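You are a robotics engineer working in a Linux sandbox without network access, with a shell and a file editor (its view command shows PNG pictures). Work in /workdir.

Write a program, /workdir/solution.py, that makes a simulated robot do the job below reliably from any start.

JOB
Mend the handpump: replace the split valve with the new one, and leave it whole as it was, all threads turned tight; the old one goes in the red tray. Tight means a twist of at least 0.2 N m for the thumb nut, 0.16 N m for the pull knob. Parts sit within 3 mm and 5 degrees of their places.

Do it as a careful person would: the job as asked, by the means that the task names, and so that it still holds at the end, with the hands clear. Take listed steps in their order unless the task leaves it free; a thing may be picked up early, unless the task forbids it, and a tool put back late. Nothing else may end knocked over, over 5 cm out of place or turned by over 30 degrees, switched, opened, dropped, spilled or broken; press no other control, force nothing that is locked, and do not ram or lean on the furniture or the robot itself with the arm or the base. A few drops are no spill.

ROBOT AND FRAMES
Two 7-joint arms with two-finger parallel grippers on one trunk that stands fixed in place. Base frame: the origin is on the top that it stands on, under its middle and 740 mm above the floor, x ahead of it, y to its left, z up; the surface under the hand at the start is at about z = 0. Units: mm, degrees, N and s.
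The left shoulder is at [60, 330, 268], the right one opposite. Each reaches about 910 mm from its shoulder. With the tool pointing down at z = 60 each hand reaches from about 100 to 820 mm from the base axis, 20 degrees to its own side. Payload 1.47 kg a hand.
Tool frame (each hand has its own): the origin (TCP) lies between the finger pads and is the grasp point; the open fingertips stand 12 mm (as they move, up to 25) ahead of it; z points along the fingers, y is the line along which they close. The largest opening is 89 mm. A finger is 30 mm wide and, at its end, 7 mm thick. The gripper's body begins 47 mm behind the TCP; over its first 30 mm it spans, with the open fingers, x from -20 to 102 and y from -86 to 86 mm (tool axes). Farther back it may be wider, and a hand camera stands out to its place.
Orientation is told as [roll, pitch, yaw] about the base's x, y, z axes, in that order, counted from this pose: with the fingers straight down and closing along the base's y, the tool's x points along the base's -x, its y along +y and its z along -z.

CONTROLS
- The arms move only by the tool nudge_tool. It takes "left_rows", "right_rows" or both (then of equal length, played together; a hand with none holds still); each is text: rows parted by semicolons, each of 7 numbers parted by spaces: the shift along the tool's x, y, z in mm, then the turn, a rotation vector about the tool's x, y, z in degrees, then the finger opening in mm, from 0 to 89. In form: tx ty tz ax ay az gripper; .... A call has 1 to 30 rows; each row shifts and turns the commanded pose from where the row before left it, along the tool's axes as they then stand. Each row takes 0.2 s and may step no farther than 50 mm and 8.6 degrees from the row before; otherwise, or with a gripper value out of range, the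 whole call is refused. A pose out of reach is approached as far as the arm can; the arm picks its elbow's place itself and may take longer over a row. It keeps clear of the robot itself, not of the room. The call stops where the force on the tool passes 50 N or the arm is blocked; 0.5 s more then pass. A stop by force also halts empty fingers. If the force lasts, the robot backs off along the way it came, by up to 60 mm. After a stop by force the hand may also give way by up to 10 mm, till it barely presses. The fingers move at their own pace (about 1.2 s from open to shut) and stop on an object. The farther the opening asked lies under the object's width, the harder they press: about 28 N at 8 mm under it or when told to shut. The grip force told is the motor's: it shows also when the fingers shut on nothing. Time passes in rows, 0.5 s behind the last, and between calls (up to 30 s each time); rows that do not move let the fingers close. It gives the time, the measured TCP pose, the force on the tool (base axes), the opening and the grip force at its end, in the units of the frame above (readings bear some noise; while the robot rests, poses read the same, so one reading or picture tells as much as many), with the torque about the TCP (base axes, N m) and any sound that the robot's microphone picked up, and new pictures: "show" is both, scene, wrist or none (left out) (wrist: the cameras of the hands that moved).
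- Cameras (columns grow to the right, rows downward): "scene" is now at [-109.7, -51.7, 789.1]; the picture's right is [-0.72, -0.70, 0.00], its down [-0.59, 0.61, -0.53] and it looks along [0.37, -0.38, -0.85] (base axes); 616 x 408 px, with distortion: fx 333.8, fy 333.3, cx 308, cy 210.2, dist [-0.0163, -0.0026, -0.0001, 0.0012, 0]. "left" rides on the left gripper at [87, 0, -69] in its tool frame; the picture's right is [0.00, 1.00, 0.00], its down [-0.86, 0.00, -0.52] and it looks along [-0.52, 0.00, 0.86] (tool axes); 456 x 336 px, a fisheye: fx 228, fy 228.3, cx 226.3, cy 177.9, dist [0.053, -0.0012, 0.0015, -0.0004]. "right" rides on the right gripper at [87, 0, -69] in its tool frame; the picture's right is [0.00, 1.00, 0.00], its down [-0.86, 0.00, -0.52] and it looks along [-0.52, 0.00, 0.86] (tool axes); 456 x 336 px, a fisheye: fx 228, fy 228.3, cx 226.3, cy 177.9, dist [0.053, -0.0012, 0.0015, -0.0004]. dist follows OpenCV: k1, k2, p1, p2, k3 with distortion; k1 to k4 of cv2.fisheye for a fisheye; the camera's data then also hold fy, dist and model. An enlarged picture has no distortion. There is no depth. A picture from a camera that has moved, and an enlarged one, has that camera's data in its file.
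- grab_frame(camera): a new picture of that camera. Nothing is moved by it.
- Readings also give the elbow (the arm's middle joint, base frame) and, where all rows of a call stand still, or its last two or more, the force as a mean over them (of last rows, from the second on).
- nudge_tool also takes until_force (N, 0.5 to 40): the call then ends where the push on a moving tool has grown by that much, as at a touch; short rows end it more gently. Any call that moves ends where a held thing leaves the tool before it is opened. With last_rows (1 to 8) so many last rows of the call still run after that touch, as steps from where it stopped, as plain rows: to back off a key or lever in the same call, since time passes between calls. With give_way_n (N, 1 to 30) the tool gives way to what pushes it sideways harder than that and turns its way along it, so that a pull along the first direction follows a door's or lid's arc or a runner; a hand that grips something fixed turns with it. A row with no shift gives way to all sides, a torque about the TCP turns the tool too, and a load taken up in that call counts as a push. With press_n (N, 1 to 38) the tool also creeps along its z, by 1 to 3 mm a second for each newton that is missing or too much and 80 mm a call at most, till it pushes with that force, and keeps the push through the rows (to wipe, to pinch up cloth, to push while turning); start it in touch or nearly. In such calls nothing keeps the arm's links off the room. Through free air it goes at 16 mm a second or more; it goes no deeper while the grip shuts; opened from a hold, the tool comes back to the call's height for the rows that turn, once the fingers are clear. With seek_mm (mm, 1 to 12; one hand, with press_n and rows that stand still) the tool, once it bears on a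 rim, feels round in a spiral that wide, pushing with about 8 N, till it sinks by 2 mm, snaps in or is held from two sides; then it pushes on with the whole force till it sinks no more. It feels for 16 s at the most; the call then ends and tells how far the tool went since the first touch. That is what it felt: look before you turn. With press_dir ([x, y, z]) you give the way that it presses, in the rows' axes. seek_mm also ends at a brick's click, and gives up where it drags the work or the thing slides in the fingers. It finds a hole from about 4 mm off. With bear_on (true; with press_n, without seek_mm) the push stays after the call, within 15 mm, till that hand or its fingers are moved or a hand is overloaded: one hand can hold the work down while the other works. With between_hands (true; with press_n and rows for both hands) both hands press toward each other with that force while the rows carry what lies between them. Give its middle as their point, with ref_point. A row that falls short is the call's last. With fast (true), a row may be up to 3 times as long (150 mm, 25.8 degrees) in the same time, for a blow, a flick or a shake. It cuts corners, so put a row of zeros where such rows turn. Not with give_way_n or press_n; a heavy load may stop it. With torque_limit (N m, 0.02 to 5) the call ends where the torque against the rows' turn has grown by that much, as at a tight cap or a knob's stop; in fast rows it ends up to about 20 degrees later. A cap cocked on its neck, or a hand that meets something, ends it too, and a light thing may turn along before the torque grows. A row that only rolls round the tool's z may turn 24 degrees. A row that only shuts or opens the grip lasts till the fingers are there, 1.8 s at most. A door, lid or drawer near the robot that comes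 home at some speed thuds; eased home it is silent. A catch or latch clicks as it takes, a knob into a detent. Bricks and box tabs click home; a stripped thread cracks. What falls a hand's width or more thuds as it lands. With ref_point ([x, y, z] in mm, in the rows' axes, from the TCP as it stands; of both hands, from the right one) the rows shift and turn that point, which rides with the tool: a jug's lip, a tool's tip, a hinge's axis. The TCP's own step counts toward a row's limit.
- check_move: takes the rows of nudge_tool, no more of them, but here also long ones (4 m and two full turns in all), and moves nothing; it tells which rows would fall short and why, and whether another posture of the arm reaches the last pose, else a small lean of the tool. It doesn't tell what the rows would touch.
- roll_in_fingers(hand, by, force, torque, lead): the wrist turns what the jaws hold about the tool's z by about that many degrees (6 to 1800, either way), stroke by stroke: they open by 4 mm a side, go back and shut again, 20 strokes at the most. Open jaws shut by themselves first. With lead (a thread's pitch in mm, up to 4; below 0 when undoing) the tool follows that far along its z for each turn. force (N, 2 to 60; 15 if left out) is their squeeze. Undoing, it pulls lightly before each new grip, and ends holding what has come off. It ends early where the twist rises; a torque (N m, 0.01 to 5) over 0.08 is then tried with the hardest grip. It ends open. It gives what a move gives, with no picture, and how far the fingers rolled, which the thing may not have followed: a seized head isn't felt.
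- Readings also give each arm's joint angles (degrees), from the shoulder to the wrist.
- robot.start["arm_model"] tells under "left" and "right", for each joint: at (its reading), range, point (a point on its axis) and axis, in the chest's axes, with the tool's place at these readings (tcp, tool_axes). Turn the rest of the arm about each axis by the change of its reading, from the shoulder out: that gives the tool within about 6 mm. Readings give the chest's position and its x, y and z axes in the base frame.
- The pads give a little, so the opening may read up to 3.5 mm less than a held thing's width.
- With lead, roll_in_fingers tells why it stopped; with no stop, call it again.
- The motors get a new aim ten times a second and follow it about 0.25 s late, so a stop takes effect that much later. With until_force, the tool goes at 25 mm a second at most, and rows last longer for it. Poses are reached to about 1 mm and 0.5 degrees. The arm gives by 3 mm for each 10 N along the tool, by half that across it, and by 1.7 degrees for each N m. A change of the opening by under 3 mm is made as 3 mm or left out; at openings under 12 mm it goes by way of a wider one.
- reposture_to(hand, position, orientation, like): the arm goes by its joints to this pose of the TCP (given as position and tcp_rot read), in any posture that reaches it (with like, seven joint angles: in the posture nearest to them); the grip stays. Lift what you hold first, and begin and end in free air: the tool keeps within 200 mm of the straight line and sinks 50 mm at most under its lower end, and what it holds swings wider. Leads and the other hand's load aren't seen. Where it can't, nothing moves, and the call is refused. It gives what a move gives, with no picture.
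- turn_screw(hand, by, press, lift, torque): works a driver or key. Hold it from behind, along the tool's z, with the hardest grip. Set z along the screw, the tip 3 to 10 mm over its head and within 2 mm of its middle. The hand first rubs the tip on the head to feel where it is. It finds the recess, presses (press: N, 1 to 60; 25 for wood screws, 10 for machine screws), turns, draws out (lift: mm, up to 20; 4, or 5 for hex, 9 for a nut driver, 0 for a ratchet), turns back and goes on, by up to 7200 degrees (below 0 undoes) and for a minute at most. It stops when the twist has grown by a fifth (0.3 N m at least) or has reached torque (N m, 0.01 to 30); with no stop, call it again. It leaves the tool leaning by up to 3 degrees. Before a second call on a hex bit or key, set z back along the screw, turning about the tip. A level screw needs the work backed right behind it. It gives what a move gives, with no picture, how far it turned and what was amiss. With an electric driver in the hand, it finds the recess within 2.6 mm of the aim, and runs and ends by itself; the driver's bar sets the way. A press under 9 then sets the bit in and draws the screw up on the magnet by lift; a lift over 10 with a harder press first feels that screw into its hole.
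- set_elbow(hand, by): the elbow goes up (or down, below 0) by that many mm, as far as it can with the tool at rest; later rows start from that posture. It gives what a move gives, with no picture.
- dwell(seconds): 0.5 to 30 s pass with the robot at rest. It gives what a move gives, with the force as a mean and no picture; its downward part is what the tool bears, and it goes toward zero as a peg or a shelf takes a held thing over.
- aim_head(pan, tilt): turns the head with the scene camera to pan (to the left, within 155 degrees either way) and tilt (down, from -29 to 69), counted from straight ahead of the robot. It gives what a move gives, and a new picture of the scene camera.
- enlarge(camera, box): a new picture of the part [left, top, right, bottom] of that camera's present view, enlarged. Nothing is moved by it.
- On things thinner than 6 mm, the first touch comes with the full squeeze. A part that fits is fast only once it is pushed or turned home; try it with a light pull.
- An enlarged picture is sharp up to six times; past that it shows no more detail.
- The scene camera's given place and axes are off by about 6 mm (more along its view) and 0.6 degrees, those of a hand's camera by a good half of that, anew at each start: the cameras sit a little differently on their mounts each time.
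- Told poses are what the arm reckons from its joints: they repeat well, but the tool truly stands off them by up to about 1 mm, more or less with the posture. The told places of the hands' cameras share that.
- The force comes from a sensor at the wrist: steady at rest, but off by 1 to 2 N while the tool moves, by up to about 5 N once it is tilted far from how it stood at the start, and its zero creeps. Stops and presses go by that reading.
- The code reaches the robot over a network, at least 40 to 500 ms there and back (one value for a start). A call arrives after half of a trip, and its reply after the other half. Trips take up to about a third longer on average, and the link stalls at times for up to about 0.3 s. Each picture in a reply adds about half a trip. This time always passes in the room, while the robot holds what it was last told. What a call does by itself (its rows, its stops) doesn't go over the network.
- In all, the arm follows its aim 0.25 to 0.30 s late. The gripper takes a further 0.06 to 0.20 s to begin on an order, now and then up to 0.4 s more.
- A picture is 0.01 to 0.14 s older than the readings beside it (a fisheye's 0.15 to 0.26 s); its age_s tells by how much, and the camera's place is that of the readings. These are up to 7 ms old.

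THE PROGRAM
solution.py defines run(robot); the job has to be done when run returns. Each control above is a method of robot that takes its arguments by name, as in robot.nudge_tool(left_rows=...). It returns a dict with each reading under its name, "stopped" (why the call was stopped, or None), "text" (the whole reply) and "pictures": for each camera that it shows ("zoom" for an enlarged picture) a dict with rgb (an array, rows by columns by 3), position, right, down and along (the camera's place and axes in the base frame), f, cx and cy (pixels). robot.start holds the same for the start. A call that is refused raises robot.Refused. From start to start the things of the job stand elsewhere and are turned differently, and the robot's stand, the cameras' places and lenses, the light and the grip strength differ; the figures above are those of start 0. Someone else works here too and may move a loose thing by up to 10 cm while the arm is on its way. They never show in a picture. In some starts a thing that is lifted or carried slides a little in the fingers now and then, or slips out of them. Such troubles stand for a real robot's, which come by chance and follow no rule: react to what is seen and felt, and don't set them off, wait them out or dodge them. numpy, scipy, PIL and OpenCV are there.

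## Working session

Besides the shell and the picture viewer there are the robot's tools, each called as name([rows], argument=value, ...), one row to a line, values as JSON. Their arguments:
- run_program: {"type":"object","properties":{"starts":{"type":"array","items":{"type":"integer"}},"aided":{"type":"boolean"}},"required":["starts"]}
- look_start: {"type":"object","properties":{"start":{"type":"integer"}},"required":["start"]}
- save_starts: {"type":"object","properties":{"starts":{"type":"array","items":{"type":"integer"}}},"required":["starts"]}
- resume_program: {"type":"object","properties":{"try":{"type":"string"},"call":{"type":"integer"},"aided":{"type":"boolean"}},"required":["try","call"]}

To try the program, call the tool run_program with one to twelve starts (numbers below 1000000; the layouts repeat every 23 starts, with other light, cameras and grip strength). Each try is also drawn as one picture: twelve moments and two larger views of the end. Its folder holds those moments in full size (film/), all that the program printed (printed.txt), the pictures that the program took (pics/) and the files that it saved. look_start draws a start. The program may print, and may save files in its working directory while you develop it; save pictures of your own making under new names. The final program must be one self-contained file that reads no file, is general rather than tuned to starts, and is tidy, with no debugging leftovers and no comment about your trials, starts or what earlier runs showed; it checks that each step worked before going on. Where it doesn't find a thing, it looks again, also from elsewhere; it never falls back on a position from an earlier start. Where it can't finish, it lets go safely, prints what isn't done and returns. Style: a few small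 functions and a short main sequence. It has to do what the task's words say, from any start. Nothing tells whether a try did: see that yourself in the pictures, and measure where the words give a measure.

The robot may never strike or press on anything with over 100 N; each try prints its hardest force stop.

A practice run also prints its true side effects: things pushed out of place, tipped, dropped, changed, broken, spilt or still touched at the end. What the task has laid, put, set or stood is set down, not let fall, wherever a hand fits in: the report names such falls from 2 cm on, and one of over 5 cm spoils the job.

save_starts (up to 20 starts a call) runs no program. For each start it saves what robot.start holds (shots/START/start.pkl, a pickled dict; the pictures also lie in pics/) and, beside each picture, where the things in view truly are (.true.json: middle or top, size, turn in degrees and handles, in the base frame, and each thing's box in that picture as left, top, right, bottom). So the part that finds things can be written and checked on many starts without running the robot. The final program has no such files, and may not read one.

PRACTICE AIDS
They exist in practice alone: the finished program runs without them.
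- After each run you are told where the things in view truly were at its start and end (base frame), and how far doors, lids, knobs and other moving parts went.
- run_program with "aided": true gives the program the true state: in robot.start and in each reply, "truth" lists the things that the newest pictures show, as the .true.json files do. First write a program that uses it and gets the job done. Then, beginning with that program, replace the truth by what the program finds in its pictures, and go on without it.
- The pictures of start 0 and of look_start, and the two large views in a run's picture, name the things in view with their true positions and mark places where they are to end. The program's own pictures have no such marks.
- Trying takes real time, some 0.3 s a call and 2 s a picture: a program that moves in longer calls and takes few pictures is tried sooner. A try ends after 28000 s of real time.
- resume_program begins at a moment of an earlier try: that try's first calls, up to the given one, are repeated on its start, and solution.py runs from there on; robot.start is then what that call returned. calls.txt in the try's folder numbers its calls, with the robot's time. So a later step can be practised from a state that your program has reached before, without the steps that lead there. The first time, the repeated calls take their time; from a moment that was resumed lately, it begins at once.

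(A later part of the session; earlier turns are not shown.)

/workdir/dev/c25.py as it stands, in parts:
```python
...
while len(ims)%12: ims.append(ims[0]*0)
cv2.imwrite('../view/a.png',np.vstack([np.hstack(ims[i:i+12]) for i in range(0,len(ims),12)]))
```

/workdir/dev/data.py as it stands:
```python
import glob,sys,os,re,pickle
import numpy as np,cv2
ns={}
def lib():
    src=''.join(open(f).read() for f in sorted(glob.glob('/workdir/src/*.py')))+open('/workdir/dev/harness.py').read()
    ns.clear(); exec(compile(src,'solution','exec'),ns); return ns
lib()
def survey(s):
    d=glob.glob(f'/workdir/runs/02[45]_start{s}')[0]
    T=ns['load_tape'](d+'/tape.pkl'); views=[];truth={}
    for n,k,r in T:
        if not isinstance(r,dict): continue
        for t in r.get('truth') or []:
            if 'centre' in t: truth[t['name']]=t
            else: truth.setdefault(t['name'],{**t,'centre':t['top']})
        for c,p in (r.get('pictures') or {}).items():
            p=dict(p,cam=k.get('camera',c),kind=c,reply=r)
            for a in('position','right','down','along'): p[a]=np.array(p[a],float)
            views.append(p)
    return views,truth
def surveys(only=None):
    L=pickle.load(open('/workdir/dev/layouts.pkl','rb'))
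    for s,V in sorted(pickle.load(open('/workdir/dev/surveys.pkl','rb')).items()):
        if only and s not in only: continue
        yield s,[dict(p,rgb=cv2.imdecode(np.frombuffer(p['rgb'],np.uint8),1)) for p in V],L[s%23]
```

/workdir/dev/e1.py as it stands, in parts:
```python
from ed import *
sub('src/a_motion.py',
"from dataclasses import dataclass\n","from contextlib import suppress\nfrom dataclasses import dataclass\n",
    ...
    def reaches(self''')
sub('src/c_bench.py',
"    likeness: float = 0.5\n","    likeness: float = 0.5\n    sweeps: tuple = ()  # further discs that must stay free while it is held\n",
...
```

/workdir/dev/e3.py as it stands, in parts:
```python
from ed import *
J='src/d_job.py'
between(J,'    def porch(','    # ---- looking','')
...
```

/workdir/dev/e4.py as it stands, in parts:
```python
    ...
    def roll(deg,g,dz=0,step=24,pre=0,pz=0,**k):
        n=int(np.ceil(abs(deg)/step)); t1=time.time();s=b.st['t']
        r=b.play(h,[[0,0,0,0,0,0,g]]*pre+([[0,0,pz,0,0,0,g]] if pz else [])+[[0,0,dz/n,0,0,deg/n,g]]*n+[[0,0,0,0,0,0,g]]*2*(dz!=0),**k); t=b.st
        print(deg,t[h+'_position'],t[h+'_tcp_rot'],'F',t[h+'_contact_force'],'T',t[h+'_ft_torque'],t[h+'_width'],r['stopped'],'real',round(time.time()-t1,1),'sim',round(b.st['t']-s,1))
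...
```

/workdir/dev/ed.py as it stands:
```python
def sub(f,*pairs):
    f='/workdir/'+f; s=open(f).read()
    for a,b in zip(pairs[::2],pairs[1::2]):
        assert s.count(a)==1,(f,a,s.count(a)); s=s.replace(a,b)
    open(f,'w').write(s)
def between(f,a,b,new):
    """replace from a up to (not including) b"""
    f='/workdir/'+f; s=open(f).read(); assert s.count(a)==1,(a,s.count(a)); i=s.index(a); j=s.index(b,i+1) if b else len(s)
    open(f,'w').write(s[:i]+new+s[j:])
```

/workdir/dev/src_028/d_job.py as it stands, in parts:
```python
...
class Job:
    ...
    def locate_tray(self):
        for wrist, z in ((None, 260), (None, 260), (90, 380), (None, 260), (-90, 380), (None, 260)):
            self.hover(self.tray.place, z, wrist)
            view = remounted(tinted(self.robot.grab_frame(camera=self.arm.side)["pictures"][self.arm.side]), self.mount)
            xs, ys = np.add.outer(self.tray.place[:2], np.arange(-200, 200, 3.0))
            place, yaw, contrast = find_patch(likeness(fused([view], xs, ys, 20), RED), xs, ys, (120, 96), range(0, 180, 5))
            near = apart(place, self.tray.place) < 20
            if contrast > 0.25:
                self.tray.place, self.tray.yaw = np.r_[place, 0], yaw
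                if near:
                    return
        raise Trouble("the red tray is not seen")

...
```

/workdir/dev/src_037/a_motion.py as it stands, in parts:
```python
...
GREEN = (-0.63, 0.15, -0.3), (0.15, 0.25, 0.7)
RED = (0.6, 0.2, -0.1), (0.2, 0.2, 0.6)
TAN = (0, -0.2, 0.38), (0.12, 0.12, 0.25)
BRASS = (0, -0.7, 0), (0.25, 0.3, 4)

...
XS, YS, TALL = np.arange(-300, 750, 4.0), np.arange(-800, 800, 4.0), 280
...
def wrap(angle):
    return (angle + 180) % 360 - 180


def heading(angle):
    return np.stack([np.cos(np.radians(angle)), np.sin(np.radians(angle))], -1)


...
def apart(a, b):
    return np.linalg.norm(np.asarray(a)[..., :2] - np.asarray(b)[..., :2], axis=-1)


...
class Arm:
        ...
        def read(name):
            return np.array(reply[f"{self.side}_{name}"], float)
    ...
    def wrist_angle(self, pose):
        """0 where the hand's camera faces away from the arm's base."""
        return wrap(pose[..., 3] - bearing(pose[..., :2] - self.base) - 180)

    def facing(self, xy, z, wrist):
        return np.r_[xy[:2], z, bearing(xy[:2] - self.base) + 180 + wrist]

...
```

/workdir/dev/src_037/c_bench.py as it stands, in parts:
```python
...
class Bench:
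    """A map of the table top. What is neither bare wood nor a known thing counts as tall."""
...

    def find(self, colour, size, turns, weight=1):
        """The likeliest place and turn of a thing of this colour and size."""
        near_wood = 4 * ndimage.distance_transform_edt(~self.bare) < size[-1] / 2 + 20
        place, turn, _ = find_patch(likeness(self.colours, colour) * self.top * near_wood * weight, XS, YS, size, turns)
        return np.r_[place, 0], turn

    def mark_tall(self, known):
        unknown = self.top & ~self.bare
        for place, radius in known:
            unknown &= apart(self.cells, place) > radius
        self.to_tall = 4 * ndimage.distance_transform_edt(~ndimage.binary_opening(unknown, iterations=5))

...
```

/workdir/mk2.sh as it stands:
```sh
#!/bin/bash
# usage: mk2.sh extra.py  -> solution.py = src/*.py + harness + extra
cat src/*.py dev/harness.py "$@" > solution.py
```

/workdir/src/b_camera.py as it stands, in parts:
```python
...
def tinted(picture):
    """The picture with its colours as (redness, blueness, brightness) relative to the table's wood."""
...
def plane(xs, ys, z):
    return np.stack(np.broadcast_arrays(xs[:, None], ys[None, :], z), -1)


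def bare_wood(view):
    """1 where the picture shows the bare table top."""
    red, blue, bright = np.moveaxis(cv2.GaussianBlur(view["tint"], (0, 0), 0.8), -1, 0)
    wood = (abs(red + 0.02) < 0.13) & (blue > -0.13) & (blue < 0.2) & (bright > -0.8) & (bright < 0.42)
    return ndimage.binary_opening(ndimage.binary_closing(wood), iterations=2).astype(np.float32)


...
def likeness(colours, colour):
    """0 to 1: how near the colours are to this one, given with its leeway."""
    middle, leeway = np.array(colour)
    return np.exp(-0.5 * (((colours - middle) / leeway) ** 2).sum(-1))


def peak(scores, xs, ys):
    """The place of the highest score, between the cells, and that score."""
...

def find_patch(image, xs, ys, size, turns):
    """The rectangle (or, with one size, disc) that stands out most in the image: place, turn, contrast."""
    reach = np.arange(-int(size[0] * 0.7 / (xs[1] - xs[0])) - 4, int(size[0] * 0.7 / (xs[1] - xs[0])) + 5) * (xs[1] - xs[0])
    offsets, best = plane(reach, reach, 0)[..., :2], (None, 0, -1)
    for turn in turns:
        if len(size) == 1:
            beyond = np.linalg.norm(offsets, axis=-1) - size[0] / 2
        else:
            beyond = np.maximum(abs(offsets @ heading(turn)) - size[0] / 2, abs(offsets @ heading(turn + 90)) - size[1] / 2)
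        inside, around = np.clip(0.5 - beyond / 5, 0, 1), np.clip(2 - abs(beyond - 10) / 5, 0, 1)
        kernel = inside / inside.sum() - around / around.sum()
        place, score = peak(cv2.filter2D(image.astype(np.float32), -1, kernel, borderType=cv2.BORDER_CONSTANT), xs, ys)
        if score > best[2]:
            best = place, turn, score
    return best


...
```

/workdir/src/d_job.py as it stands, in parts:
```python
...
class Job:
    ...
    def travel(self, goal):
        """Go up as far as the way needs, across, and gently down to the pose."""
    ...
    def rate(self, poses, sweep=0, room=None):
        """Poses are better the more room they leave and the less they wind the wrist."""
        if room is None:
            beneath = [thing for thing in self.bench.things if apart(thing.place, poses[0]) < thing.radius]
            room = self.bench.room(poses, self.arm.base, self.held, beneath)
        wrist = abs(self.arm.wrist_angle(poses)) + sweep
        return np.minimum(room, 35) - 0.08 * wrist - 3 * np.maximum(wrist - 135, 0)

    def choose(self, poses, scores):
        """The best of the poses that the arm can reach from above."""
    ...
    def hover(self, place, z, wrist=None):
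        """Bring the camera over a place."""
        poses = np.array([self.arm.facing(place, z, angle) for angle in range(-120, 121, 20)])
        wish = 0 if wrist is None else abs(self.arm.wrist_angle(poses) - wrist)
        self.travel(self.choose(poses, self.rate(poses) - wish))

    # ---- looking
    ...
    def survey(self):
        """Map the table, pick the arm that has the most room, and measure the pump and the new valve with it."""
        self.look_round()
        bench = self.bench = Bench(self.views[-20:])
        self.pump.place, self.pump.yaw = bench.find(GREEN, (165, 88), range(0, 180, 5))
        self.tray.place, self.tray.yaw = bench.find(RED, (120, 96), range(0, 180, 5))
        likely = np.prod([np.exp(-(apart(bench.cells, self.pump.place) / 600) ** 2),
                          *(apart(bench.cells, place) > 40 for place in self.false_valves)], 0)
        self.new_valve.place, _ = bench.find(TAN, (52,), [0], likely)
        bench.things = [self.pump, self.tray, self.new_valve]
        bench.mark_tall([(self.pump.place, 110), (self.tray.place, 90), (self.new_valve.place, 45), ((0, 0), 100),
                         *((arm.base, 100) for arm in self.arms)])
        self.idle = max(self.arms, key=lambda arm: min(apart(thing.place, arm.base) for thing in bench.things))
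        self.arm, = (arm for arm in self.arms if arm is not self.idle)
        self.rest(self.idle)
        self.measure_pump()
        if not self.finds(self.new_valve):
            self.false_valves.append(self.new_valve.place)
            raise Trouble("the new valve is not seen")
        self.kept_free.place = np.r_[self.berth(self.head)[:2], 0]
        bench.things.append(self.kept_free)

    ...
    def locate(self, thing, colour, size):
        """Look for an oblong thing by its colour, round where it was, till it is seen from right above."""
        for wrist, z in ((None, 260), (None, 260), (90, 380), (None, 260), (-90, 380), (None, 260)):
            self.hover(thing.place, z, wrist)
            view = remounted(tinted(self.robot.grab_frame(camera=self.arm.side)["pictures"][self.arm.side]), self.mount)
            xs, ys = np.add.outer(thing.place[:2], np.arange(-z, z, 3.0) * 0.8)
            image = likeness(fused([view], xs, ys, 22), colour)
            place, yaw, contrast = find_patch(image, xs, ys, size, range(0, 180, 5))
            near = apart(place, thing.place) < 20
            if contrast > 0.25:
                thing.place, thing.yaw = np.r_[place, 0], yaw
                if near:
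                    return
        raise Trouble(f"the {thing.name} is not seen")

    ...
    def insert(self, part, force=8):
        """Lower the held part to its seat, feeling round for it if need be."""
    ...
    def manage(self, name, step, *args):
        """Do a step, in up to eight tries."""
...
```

View /workdir/view/a.png

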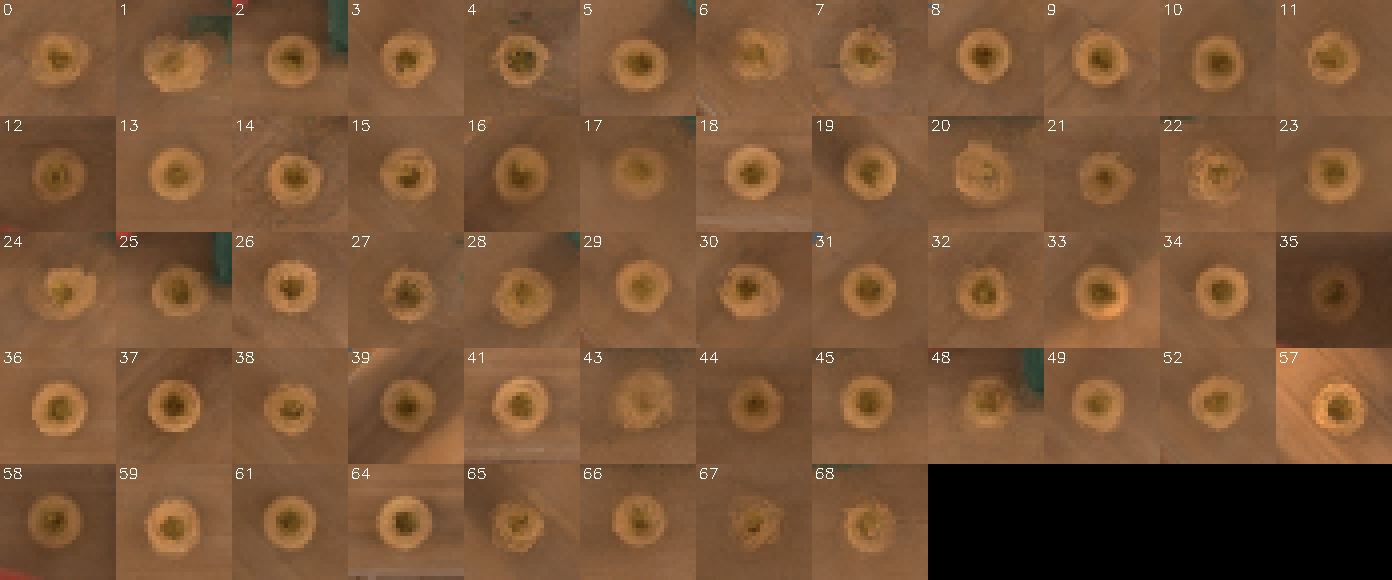

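```bash
cd /workdir/dev; cat > c26.py <<'E'
from data import *
globals().update(ns)
M=pickle.load(open('/workdir/dev/maps.pkl','rb')); cells=plane(XS,YS,0)
def disc(im,r):
    k=np.arange(-8,9)*4; K=np.clip(.5+(r-np.hypot(*np.meshgrid(k,k)))/4,0,1); return cv2.filter2D(im,-1,K/K.sum())
def spot(im,r,R,n=8,rr=8,q=0):
    o=disc(im,rr); A=np.array([np.roll(o,np.round(R/4*heading(a)).astype(int),(0,1)) for a in np.arange(n)*360/n])
    return disc(im,r)-np.sort(A,0)[-1-q]
def tophat(im,size=17): return im-cv2.morphologyEx(im,cv2.MORPH_OPEN,cv2.getStructuringElement(cv2.MORPH_ELLIPSE,(size,size)))
def medi(im,size=25): return im-ndimage.median_filter(im,size)
res={}
for s,(C,top,bare,T) in M.items():
    C=C.astype(np.float32); R,Bl,Br=np.moveaxis(C,-1,0); P=np.array(T['pull knob']['centre']); N=np.array(T['new valve']['centre'])
    w=np.exp(-(apart(cells,P)/600)**2)*top*(4*ndimage.distance_transform_edt(~bare)<46)
    Y=-Bl-abs(R)
    S={'y22':spot(-Bl,22,38),'y14':spot(-Bl,14,38),'Y22':spot(Y,22,38),'Y14':spot(Y,14,38),'y+b':spot(-Bl+.3*Br,22,38),'Y+b':spot(Y+.3*Br,22,38),
       'y-r':spot(-Bl-R,20,38),'y-.5r':spot(-Bl-.5*R,20,38)}
    ring=(disc(Br,24)*24**2-disc(Br,14)*14**2)/(24**2-14**2); o=disc(Br,6)
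    rb=ring-np.median([np.roll(o,np.round(9*heading(a)).astype(int),(0,1)) for a in range(0,360,45)],0)
    S['prod']=np.sqrt(np.maximum(S['y22'],0)*np.clip(rb,0,.3))
    for k,v in S.items():
        v=v*w; d=apart(cells,N); t=v[d<14].max(); f=v[d>40].max(); res.setdefault(k,[]).append((t/f,s,t,tuple(cells[d>40][v[d>40].argmax()][:2].astype(int).tolist())))
for k,v in res.items(): v.sort(); print(k,[(round(float(a),2),s,p) for a,s,t,p in v[:4]],'median',round(float(v[len(v)//2][0]),2))
E
python c26.py
```

```text
y22 [(0.42, 24, (248, -272)), (0.6, 32, (176, -200)), (0.72, 31, (244, -276)), (0.73, 0, (172, -200))] median 1.28
y14 [(0.45, 24, (248, -272)), (0.68, 32, (176, -200)), (0.77, 49, (128, -40)), (0.8, 20, (-40, -20))] median 1.29
Y22 [(0.28, 24, (248, -272)), (0.42, 32, (176, -200)), (0.51, 31, (244, -276)), (0.53, 0, (176, -204))] median 1.96
Y14 [(0.29, 24, (248, -272)), (0.43, 32, (176, -200)), (0.5, 67, (180, 40)), (0.58, 31, (244, -276))] median 1.46
y+b [(0.85, 24, (248, -268)), (0.94, 32, (176, -196)), (1.13, 52, (-288, -416)), (1.2, 38, (-284, -424))] median 2.03
Y+b [(0.51, 24, (248, -272)), (0.65, 32, (176, -200)), (0.86, 0, (172, -200)), (0.88, 31, (244, -276))] median 2.48
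y-r [(0.35, 43, (24, -4)), (0.45, 23, (100, -304)), (0.55, 30, (100, -304)), (0.56, 1, (284, 48))] median 0.85
y-.5r [(0.6, 24, (248, -272)), (0.73, 43, (168, -528)), (0.91, 7, (172, -212)), (0.91, 20, (-28, -24))] median 1.58
prod [(1.15, 22, (-36, -24)), (1.28, 30, (52, -288)), (1.32, 20, (-44, -20)), (1.45, 38, (-284, -420))] median 3.78
```

```bash
cd /workdir/dev; python - <<'E'
s=open('c26.py').read()
s=s.replace("    Y=-Bl-abs(R)","    for p,r in ((P,65),((0,0),75),((60,330),75),((60,-330),75)): w=w*(apart(cells,p)>r)\n    Y=-Bl-abs(R)")
s=s.replace("    for k,v in S.items():","""    S['Y+.5b']=spot(Y+.5*Br,22,38); S['Y+b24']=spot(Y+.3*Br,24,40); S['Y+b,q1']=spot(Y+.3*Br,22,38,q=1)
    S['min']=np.minimum(spot(Y,22,38),spot(Y+Br,22,38))
    I=(Y+.3*Br); S['morph']=cv2.morphologyEx(tophat(I,17),cv2.MORPH_OPEN,cv2.getStructuringElement(cv2.MORPH_ELLIPSE,(9,9)))
    S['morph2']=disc(tophat(cv2.GaussianBlur(I,(0,0),1),17),22)
    for k,v in S.items():""")
open('c26.py','w').write(s)
E
python c26.py
```

```text
y22 [(0.82, 43, (36, -676)), (1.35, 3, (-212, -28)), (1.4, 64, (-148, -232)), (1.71, 38, (-284, -424))] median 2.94
y14 [(0.85, 43, (36, -676)), (1.61, 64, (-148, -232)), (1.62, 3, (-156, 172)), (1.78, 49, (-232, -48))] median 3.31
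Y22 [(0.79, 43, (36, -676)), (1.05, 59, (-128, -168)), (1.15, 64, (-148, -236)), (1.39, 38, (-192, 12))] median 2.81
Y14 [(0.74, 43, (-144, -344)), (1.19, 3, (-156, 172)), (1.32, 29, (-208, 20)), (1.34, 17, (-96, -88))] median 2.95
y+b [(1.13, 52, (-288, -416)), (1.2, 38, (-284, -424)), (1.37, 43, (36, -676)), (1.44, 29, (-212, 24))] median 3.43
Y+b [(1.22, 38, (-284, -424)), (1.23, 52, (-288, -420)), (1.24, 29, (-208, 20)), (1.27, 43, (36, -680))] median 3.21
y-r [(0.37, 43, (168, -528)), (0.56, 1, (284, 48)), (0.78, 68, (180, -540)), (0.78, 24, (212, -112))] median 1.3
y-.5r [(0.73, 43, (168, -528)), (1.24, 3, (-212, -28)), (1.25, 38, (-284, -424)), (1.44, 16, (284, 28))] median 2.68
prod [(1.45, 38, (-284, -420)), (1.51, 6, (-276, -400)), (1.81, 68, (72, -492)), (1.92, 7, (272, -288))] median 4.18
Y+.5b [(1.02, 52, (-288, -420)), (1.07, 6, (-276, -428)), (1.13, 38, (-280, -432)), (1.19, 29, (-208, 20))] median 3.18
Y+b24 [(1.18, 52, (-280, -424)), (1.18, 38, (-284, -424)), (1.26, 29, (-208, 20)), (1.39, 43, (36, -680))] median 3.29
Y+b,q1 [(0.6, 3, (-232, 212)), (0.74, 36, (68, 48)), (0.75, 38, (-192, 12)), (0.78, 9, (256, -280))] median 1.65
min [(1.15, 59, (-128, -168)), (1.39, 38, (-192, 12)), (1.39, 29, (-208, 20)), (1.52, 3, (-152, 168))] median 5.41
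morph [(0.21, 57, (124, -372)), (0.23, 6, (120, -376)), (0.24, 4, (268, -212)), (0.25, 0, (52, -408))] median 0.41
morph2 [(0.33, 43, (-212, -60)), (0.34, 6, (120, -396)), (0.36, 57, (120, -392)), (0.39, 59, (68, 48))] median 0.52
```

```bash
cd /workdir; python - <<'E'
import sys; sys.path.insert(0,'/workdir/dev')
from ed import *
sub('src/a_motion.py','''TAN = (0, -0.2, 0.38), (0.12, 0.12, 0.25)
''','')
between('src/c_bench.py','    def find(self, colour','    def mark_tall','''    def near_wood(self, reach):
        return self.top & (4 * ndimage.distance_transform_edt(~self.bare) < reach)

    def find(self, colour, size):
        """The likeliest place and turn of an oblong thing of this colour and size."""
        place, turn, _ = find_patch(likeness(self.colours, colour) * self.near_wood(size[1] / 2 + 20), XS, YS, size)
        return np.r_[place, 0], turn

    def find_valve(self, pump, ruled_out):
        """The likeliest place of the new valve: a disc that is yellower and lighter than the table on all its sides."""
        red, blue, bright = np.moveaxis(self.colours, -1, 0)
        ring = np.uint8(abs(np.hypot(*np.mgrid[-10:11, -10:11]) - 9.5) < 0.5)
        scores = np.min([cv2.GaussianBlur(image, (0, 0), 2.7) - cv2.dilate(cv2.GaussianBlur(image, (0, 0), 1.2), ring)
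                         for image in (-blue - abs(red), bright - blue - abs(red))], 0)
        scores *= self.near_wood(46) * np.exp(-(apart(self.cells, pump + (100, 0, 0)) / 500) ** 2)
        for place, radius in ruled_out:
            scores[apart(self.cells, place) < radius] = 0
        return np.r_[peak(scores, XS, YS)[0], 0]

''')
between('src/b_camera.py','def find_patch(','        inside, around','''def find_patch(image, xs, ys, size):
    """The rectangle of this size that stands out most in the image: place, turn, contrast."""
    reach = np.arange(-int(size[0] * 0.7 / (xs[1] - xs[0])) - 4, int(size[0] * 0.7 / (xs[1] - xs[0])) + 5) * (xs[1] - xs[0])
    offsets, best = plane(reach, reach, 0)[..., :2], (None, 0, -1)
    for turn in range(0, 180, 5):
        beyond = np.maximum(abs(offsets @ heading(turn)) - size[0] / 2, abs(offsets @ heading(turn + 90)) - size[1] / 2)
''')
between('src/d_job.py','        self.pump.place, self.pump.yaw = bench.find(','        self.idle = max','''        self.pump.place, self.pump.yaw = bench.find(GREEN, (165, 88))
        self.tray.place, self.tray.yaw = bench.find(RED, (120, 96))
        posts = [(0, 0), *(arm.base for arm in self.arms)]
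        ruled_out = [(place, 65) for place in (self.pump.place, *posts)] + [(place, 40) for place in self.false_valves]
        self.new_valve.place = bench.find_valve(self.pump.place, ruled_out)
        bench.things = [self.pump, self.tray, self.new_valve]
        bench.mark_tall([(self.pump.place, 110), (self.tray.place, 90), (self.new_valve.place, 45), *((post, 100) for post in posts)])
''')
sub('src/d_job.py','find_patch(image, xs, ys, size, range(0, 180, 5))','find_patch(image, xs, ys, size)',
'''        """Bring the camera over a place."""
        poses = np.array([self.arm.facing(place, z, angle) for angle in range(-120, 121, 20)])
        wish = 0 if wrist is None else abs(self.arm.wrist_angle(poses) - wrist)
        self.travel(self.choose(poses, self.rate(poses) - wish))
''','''        """Bring the camera over a place, higher up where the hand has no room."""
        poses = np.array([self.arm.facing(place, z + up, angle) for up in (0, 50, 100, 150) for angle in range(-120, 121, 20)])
        room = self.bench.room(poses, self.arm.base, self.held)
        wish = 0.6 * (poses[:, 2] - z) + (0 if wrist is None else abs(self.arm.wrist_angle(poses) - wrist))
        self.travel(self.choose(poses, self.rate(poses, room=room) - wish - 200 * (room < 5)))
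''')
E
cd dev; cat > c27.py <<'E'
from data import *
globals().update(ns)
M=pickle.load(open('/workdir/dev/maps.pkl','rb')); res=[]
for s,(C,top,bare,T) in M.items():
    b=Bench.__new__(Bench); b.colours,b.top,b.bare,b.cells=C.astype(np.float32),top,bare,plane(XS,YS,0)
    P,_=b.find(GREEN,(165,88)); R,_=b.find(RED,(120,96)); got=[]
    pk=ns['peak']
    def spy(*a): r=pk(*a); got.append(r[1]); return r
    ns['peak']=spy
    ro=[(p,65) for p in (P,(0,0),(60,330),(60,-330))]; N=b.find_valve(P,ro); N2=b.find_valve(P,ro+[(N,40)]); ns['peak']=pk
    res.append((round(float(got[0]/got[1]),1),s,round(apart(N,T['new valve']['centre'])),round(apart(P,T['pull knob']['centre'])),round(apart(R,T['red tray']['centre']))))
res.sort(); print(res[:8],res[len(res)//2],np.max(res,0))
E
python c27.py
```

```text
[(-inf, 15, 2, 3, 5), (-inf, 26, 1, 3, 6), (-inf, 57, 3, 4, 6), (2.4, 3, 4, 5, 8), (2.6, 12, 3, 0, 1), (2.8, 14, 6, 5, 4), (2.8, 44, 2, 2, 3), (3.7, 43, 5, 4, 9)] (26.6, 48, 3, 3, 9) [inf 68.  9.  7.  9.]/workdir/dev/c27.py:11: RuntimeWarning: divide by zero encountered in scalar divide
  res.append((round(float(got[0]/got[1]),1),s,round(apart(N,T['new valve']['centre'])),round(apart(P,T['pull knob']['centre'])),round(apart(R,T['red tray']['centre']))))
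```

```bash
cd /workdir; sed -i 's/\[(place, 40) for place in self.false_valves\]/[(place, 40) for place in self.false_valves[-2:]]/' src/d_job.py; cd dev; cat > c28.py <<'E'
from data import *
globals().update(ns)
def mk(lo,hi,rw=.13,bl=-.13):
    def bare_wood(view):
        red, blue, bright = np.moveaxis(cv2.GaussianBlur(view["tint"], (0, 0), 0.8), -1, 0)
        wood = (abs(red + 0.02) < rw) & (blue > bl) & (blue < 0.2) & (bright > lo) & (bright < hi)
        return ndimage.binary_opening(ndimage.binary_closing(wood), iterations=2).astype(np.float32)
    return bare_wood
ims=[]
for s,V,T in surveys():
    V=[tinted(p) for p in V]; out=[]
    for f in (mk(-.8,.42),mk(-1.3,.8,.15,-.18)):
        ns['bare_wood']=f; b=Bench(V)
        b.mark_tall([(T['pull knob']['centre'],110),(T['red tray']['centre'],90),(T['new valve']['centre'],45),((0,0),100),((60,330),100),((60,-330),100)]); out.append(b)
    a,b=out; C=b.colours; im=np.clip(np.exp(np.dstack([C[...,1]-.4,0*C[...,0],C[...,0]+.35])+C[...,2:])*90,0,255); im[~b.top]*=.3
    im[(a.to_tall==0)&(b.to_tall==0)]=(0,140,0); im[(a.to_tall==0)&(b.to_tall>0)]=(255,80,0); im[(a.to_tall>0)&(b.to_tall==0)]=(255,0,255)
    ims.append(cv2.putText(cv2.resize(im[::-1,::-1].astype(np.uint8),None,fx=.55,fy=.55,interpolation=cv2.INTER_AREA),str(s),(3,16),0,.6,(255,255,255),1))
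while len(ims)%7: ims.append(ims[0]*0)
cv2.imwrite('../view/a.png',np.vstack([np.hstack(ims[i:i+7]) for i in range(0,len(ims),7)]))
E
python c28.py
```

```text
(no output)
```

View /workdir/view/a.png

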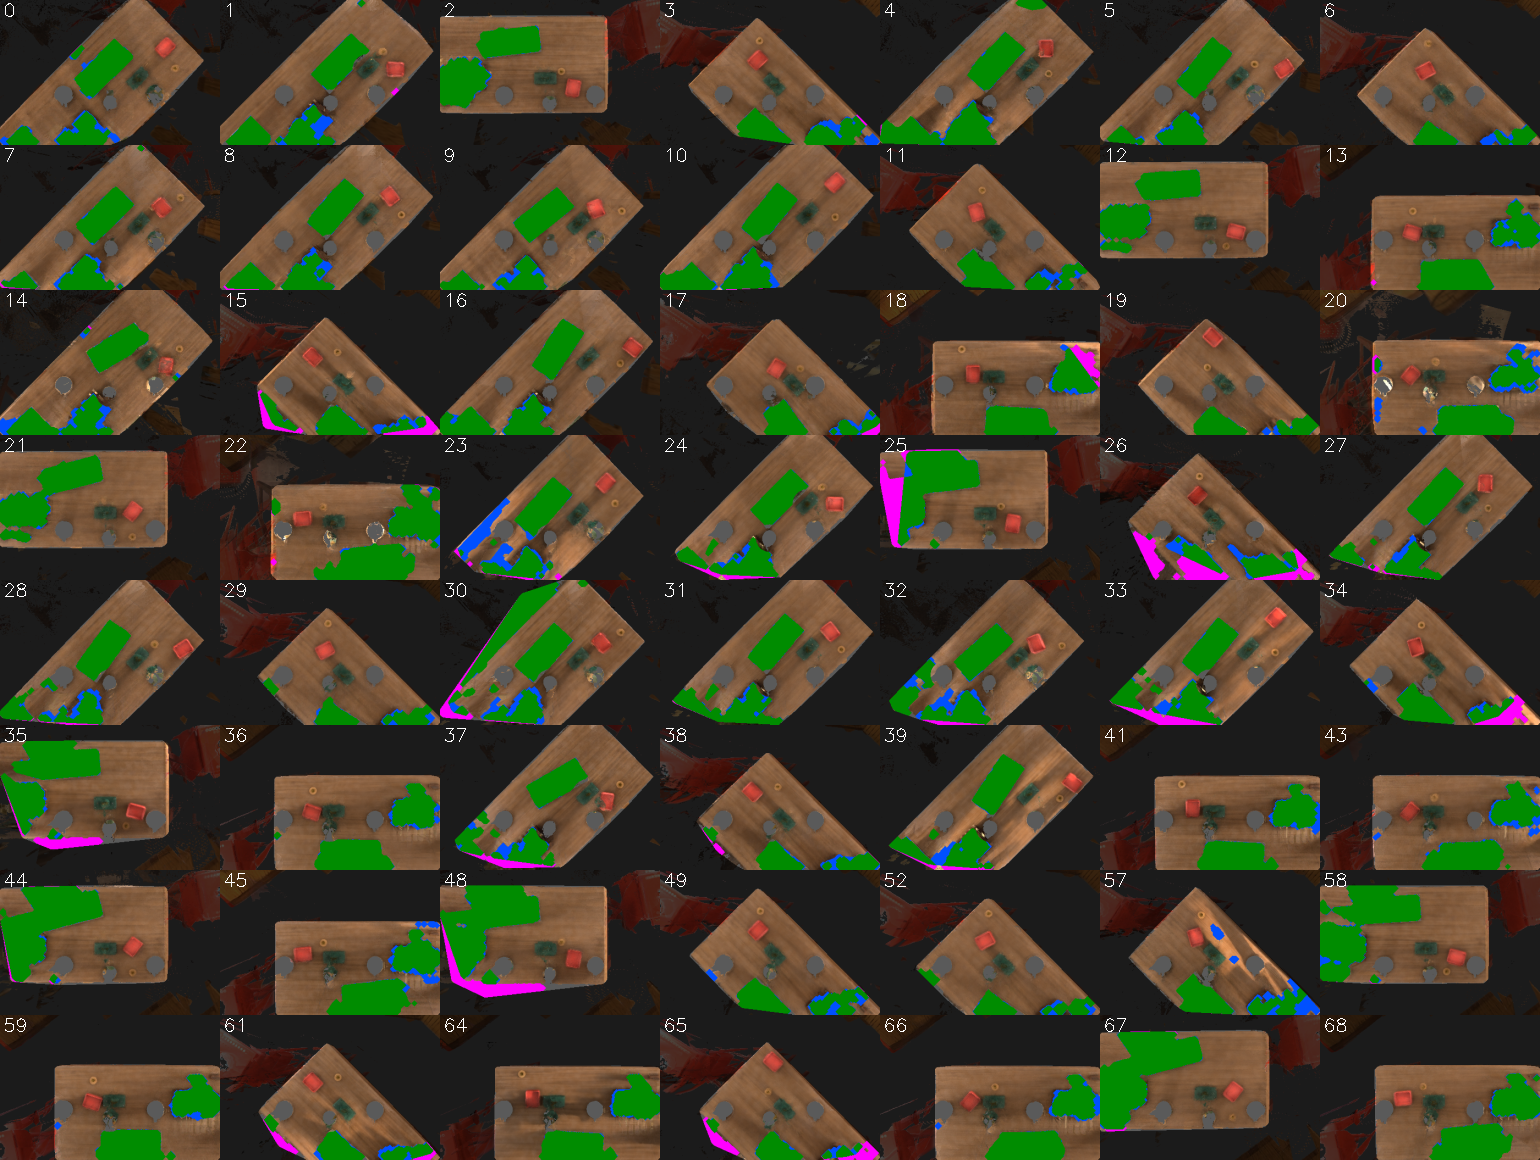

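```bash
cd /workdir; sed -i 's/wood = (abs(red + 0.02) < 0.13) \& (blue > -0.13) \& (blue < 0.2) \& (bright > -0.8) \& (bright < 0.42)/wood = (abs(red + 0.02) < 0.13) \& (blue > -0.17) \& (blue < 0.2) \& (bright > -1.1) \& (bright < 0.7)/' src/b_camera.py; grep -n "wood = (abs" src/b_camera.py; cd dev; sed -i 's/mk(-1.3,.8,.15,-.18)/mk(-1.1,.7,.13,-.17)/; s/for s,V,T in surveys():/for s,V,T in surveys([57,35,20,43,48,30,23,26,64,39,25,14,22,33]):/' c28.py; python c28.py
cat > x3.py <<'E'
def _run(robot):
    job=Job(robot); job.manage('survey',job.survey)
    print('valve',np.round(job.new_valve.place[:2]),round(wrap(job.new_valve.yaw)),'pump',np.round(job.pump.place[:2],1),round(wrap(job.pump.yaw),1))
E
```

```text
53:    wood = (abs(red + 0.02) < 0.13) & (blue > -0.17) & (blue < 0.2) & (bright > -1.1) & (bright < 0.7)
```

View /workdir/view/a.png

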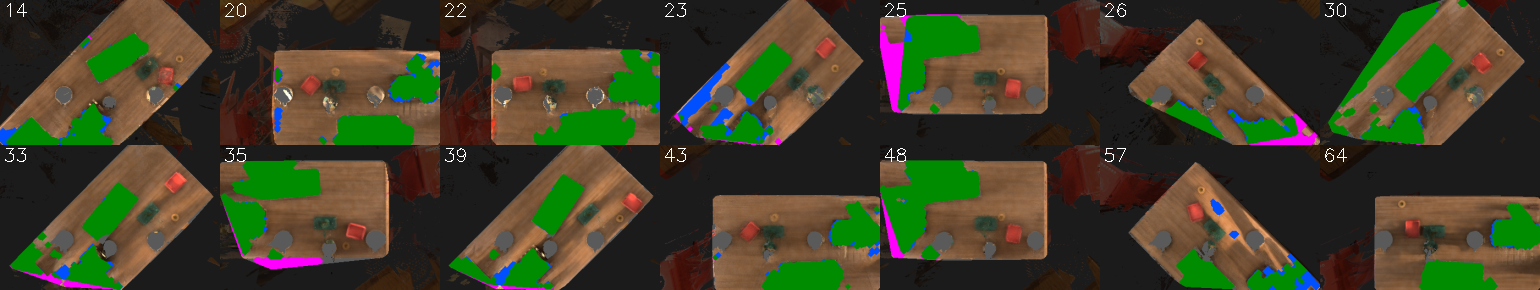

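```bash
cd /workdir; ./mk2.sh dev/log.py; cat dev/mock.py | head -40; cd /tmp; python - <<'E'
# replay the start of an unaided tape through the logging build
import runpy,types
g=runpy.run_path('/workdir/solution.py')
T=g['Tape'](None,('/workdir/runs/038_start49/tape.pkl',None))
G=g['_truth'].__globals__; G['TAPE']=T; G['LOG']=open('/tmp/log.txt','w')
try: G['_run'](T)
except BaseException as e: print(type(e),e)
print(open('/tmp/log.txt').read()[-600:])
E
```

```text
from data import *
globals().update(ns)
import pickle,types
B=pickle.load(open('/workdir/dev/benches.pkl','rb'))
start=load_tape('/workdir/runs/027_start6/tape.pkl')[0][2]
class R:
    Refused=KeyError
    def __init__(s): s.start=start; s.r={k:v for k,v in start.items() if k not in('pictures','truth')}; s.r.update(stopped=None,text=''); s.nz={}; s.on={}; s.n=0
    def check_move(s,**k): return {'text':'every row is in reach'}
    def set_elbow(s,**k): return dict(s.r)
    reposture_to=set_elbow
    def nudge_tool(s,right_rows=None,left_rows=None,**o):
        s.n+=1
        r=s.r; r['stopped']=None; p=np.array(r['right_position'],float); A=tool_axes(*r['right_tcp_rot']); held=job.held
        for row in right_rows.split(';'):
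            v=np.array(row.split(),float); assert np.linalg.norm(v[:3])<=50 and np.linalg.norm(v[3:6])<=24,row
            p=p+A@v[:3]; A=A@Rotation.from_rotvec(v[3:6],degrees=True).as_matrix()
            near=[n for n in job.nuts if apart(p,n.seat)<5]; floor=-99
            if held: floor=held.hold+(held.seat[2] if apart(p,held.seat)<8 else 0)
            elif near and abs(v[6]-14)<.1: floor=s.nz.get(near[0].name,147)+41.5
            r['right_width']=v[6]+10 if any(abs(v[6]-(q.width-10))<.01 for q in(*job.nuts,job.head,job.barrel,job.new_valve)) else v[6]
            if near and not held and r['right_width']==24.5: s.nz[near[0].name]=float(np.clip(s.nz.get(near[0].name,147)-v[5]/360*1.25,147,154.5))
            r['right_ft_torque']=[0,0,.35*(held is job.head or bool(near) and s.nz.get(near[0].name)==147)]
            if o.get('torque_limit') and r['right_ft_torque'][2]: r['stopped']='torque'
            if p[2]<floor:
                p[2]=floor
                if o: r['stopped']='touch'; break
        r['right_position']=p; r['right_tcp_rot']=Rotation.from_matrix(A@np.diag([-1.,1,-1])).as_euler('xyz',degrees=True)
        r['right_contact_force']=[0,0,-9*(held is job.head and p[2]>held.hold+5+43*(apart(p,held.seat)<8))]
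        return dict(r)
robot=R(); job=Job(robot)
def survey():
    s=6; b=job.bench=Bench.__new__(Bench); b.__dict__.update(B[s]); b.cells=plane(XS,YS,0); T=b.T
    for th,n in ((job.pump,'pull knob'),(job.tray,'red tray'),(job.new_valve,'new valve')): th.place=np.r_[T[n]['centre'][:2],0]; th.yaw=T[n]['yaw']
    job.pump.yaw=45; b.things=[job.pump,job.tray,job.new_valve]; job.idle,job.arm=job.arms
    job.set_seats(np.r_[job.pump.place[:2],job.pump.yaw])
    for p in (*job.nuts,job.head,job.barrel,job.old_valve,job.new_valve): job.check_grips(p)
    for p in (*job.nuts,job.head,job.barrel,job.old_valve): p.place=p.seat.copy(); p.yaw=45; p.untouched=True; b.things.append(p)
    job.kept_free.place=np.r_[job.berth(job.head)[:2],0]; b.things.append(job.kept_free)
job.survey=survey; job.locate=lambda *a:0; job.finds=lambda *a:1; job.close_up=lambda *a:0
find the pump, the new valve and the tray: tape ended
find the pump, the new valve and the tray: tape ended
find the pump, the new valve and the tray: tape ended
find the pump, the new valve and the tray: tape ended
find the pump, the new valve and the tray: tape ended
find the pump, the new valve and the tray: tape ended
find the pump, the new valve and the tray: tape ended
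find the pump, the new valve and the tray: tape ended
clear the hand: tape ended
clear the hand: tape ended
clear the hand: tape ended
clear the hand: tape ended
clear the hand: tape ended
clear the hand: tape ended
clear the hand: tape ended
clear the hand: tape ended
let go: tape ended
let go: tape ended
let go: tape ended
let go: tape ended
let go: tape ended
let go: tape ended
let go: tape ended
let go: tape ended
Not done: find the pump, the new valve and the tray; take off the first nut; take off the second nut; note where the rods were felt; lift off the head; lift out the barrel; put the split valve in the tray; put in the new valve; put back the barrel; put back the head; run down the second nut; run down the first nut; make the first nut snug; tighten the second nut; tighten the first nut; try the second nut again
left [ 60.2 689.8 431.3 -89.9]
  77.1 #31  travel [134.9 -34.1 270.  155.8] J [ 45. -38.  24. 140.  15.  76.  85.]
  83.8 #36  travel [134.9 -34.1 270.  255.8] J [ 68. -34.   6. 141.   4.  74.  -4.]
  90.3 #41  travel [134.9 -34.1 270.  355.8] J [ 90. -35. -12. 141.  -7.  74. -93.]
  90.3 #61 pump right [134.4 -36.    0. ] 44.8 mount [ 3.5 -1.6 -3.6 -0.1  0.1  0.1] [[180], [180], [-90, 90], [-147, 147, -33]]
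 118.0 #67  travel [449.9  68.5 105.  225.6] J [ 66.  27. -23. 105.  12.  51.  -8.]
 118.0 #69    rings 3 12 [450.2  70.4] [0.29 1.92] 0.76
 118.0 #69 locate new valve [450.2  70.4   0. ]
```

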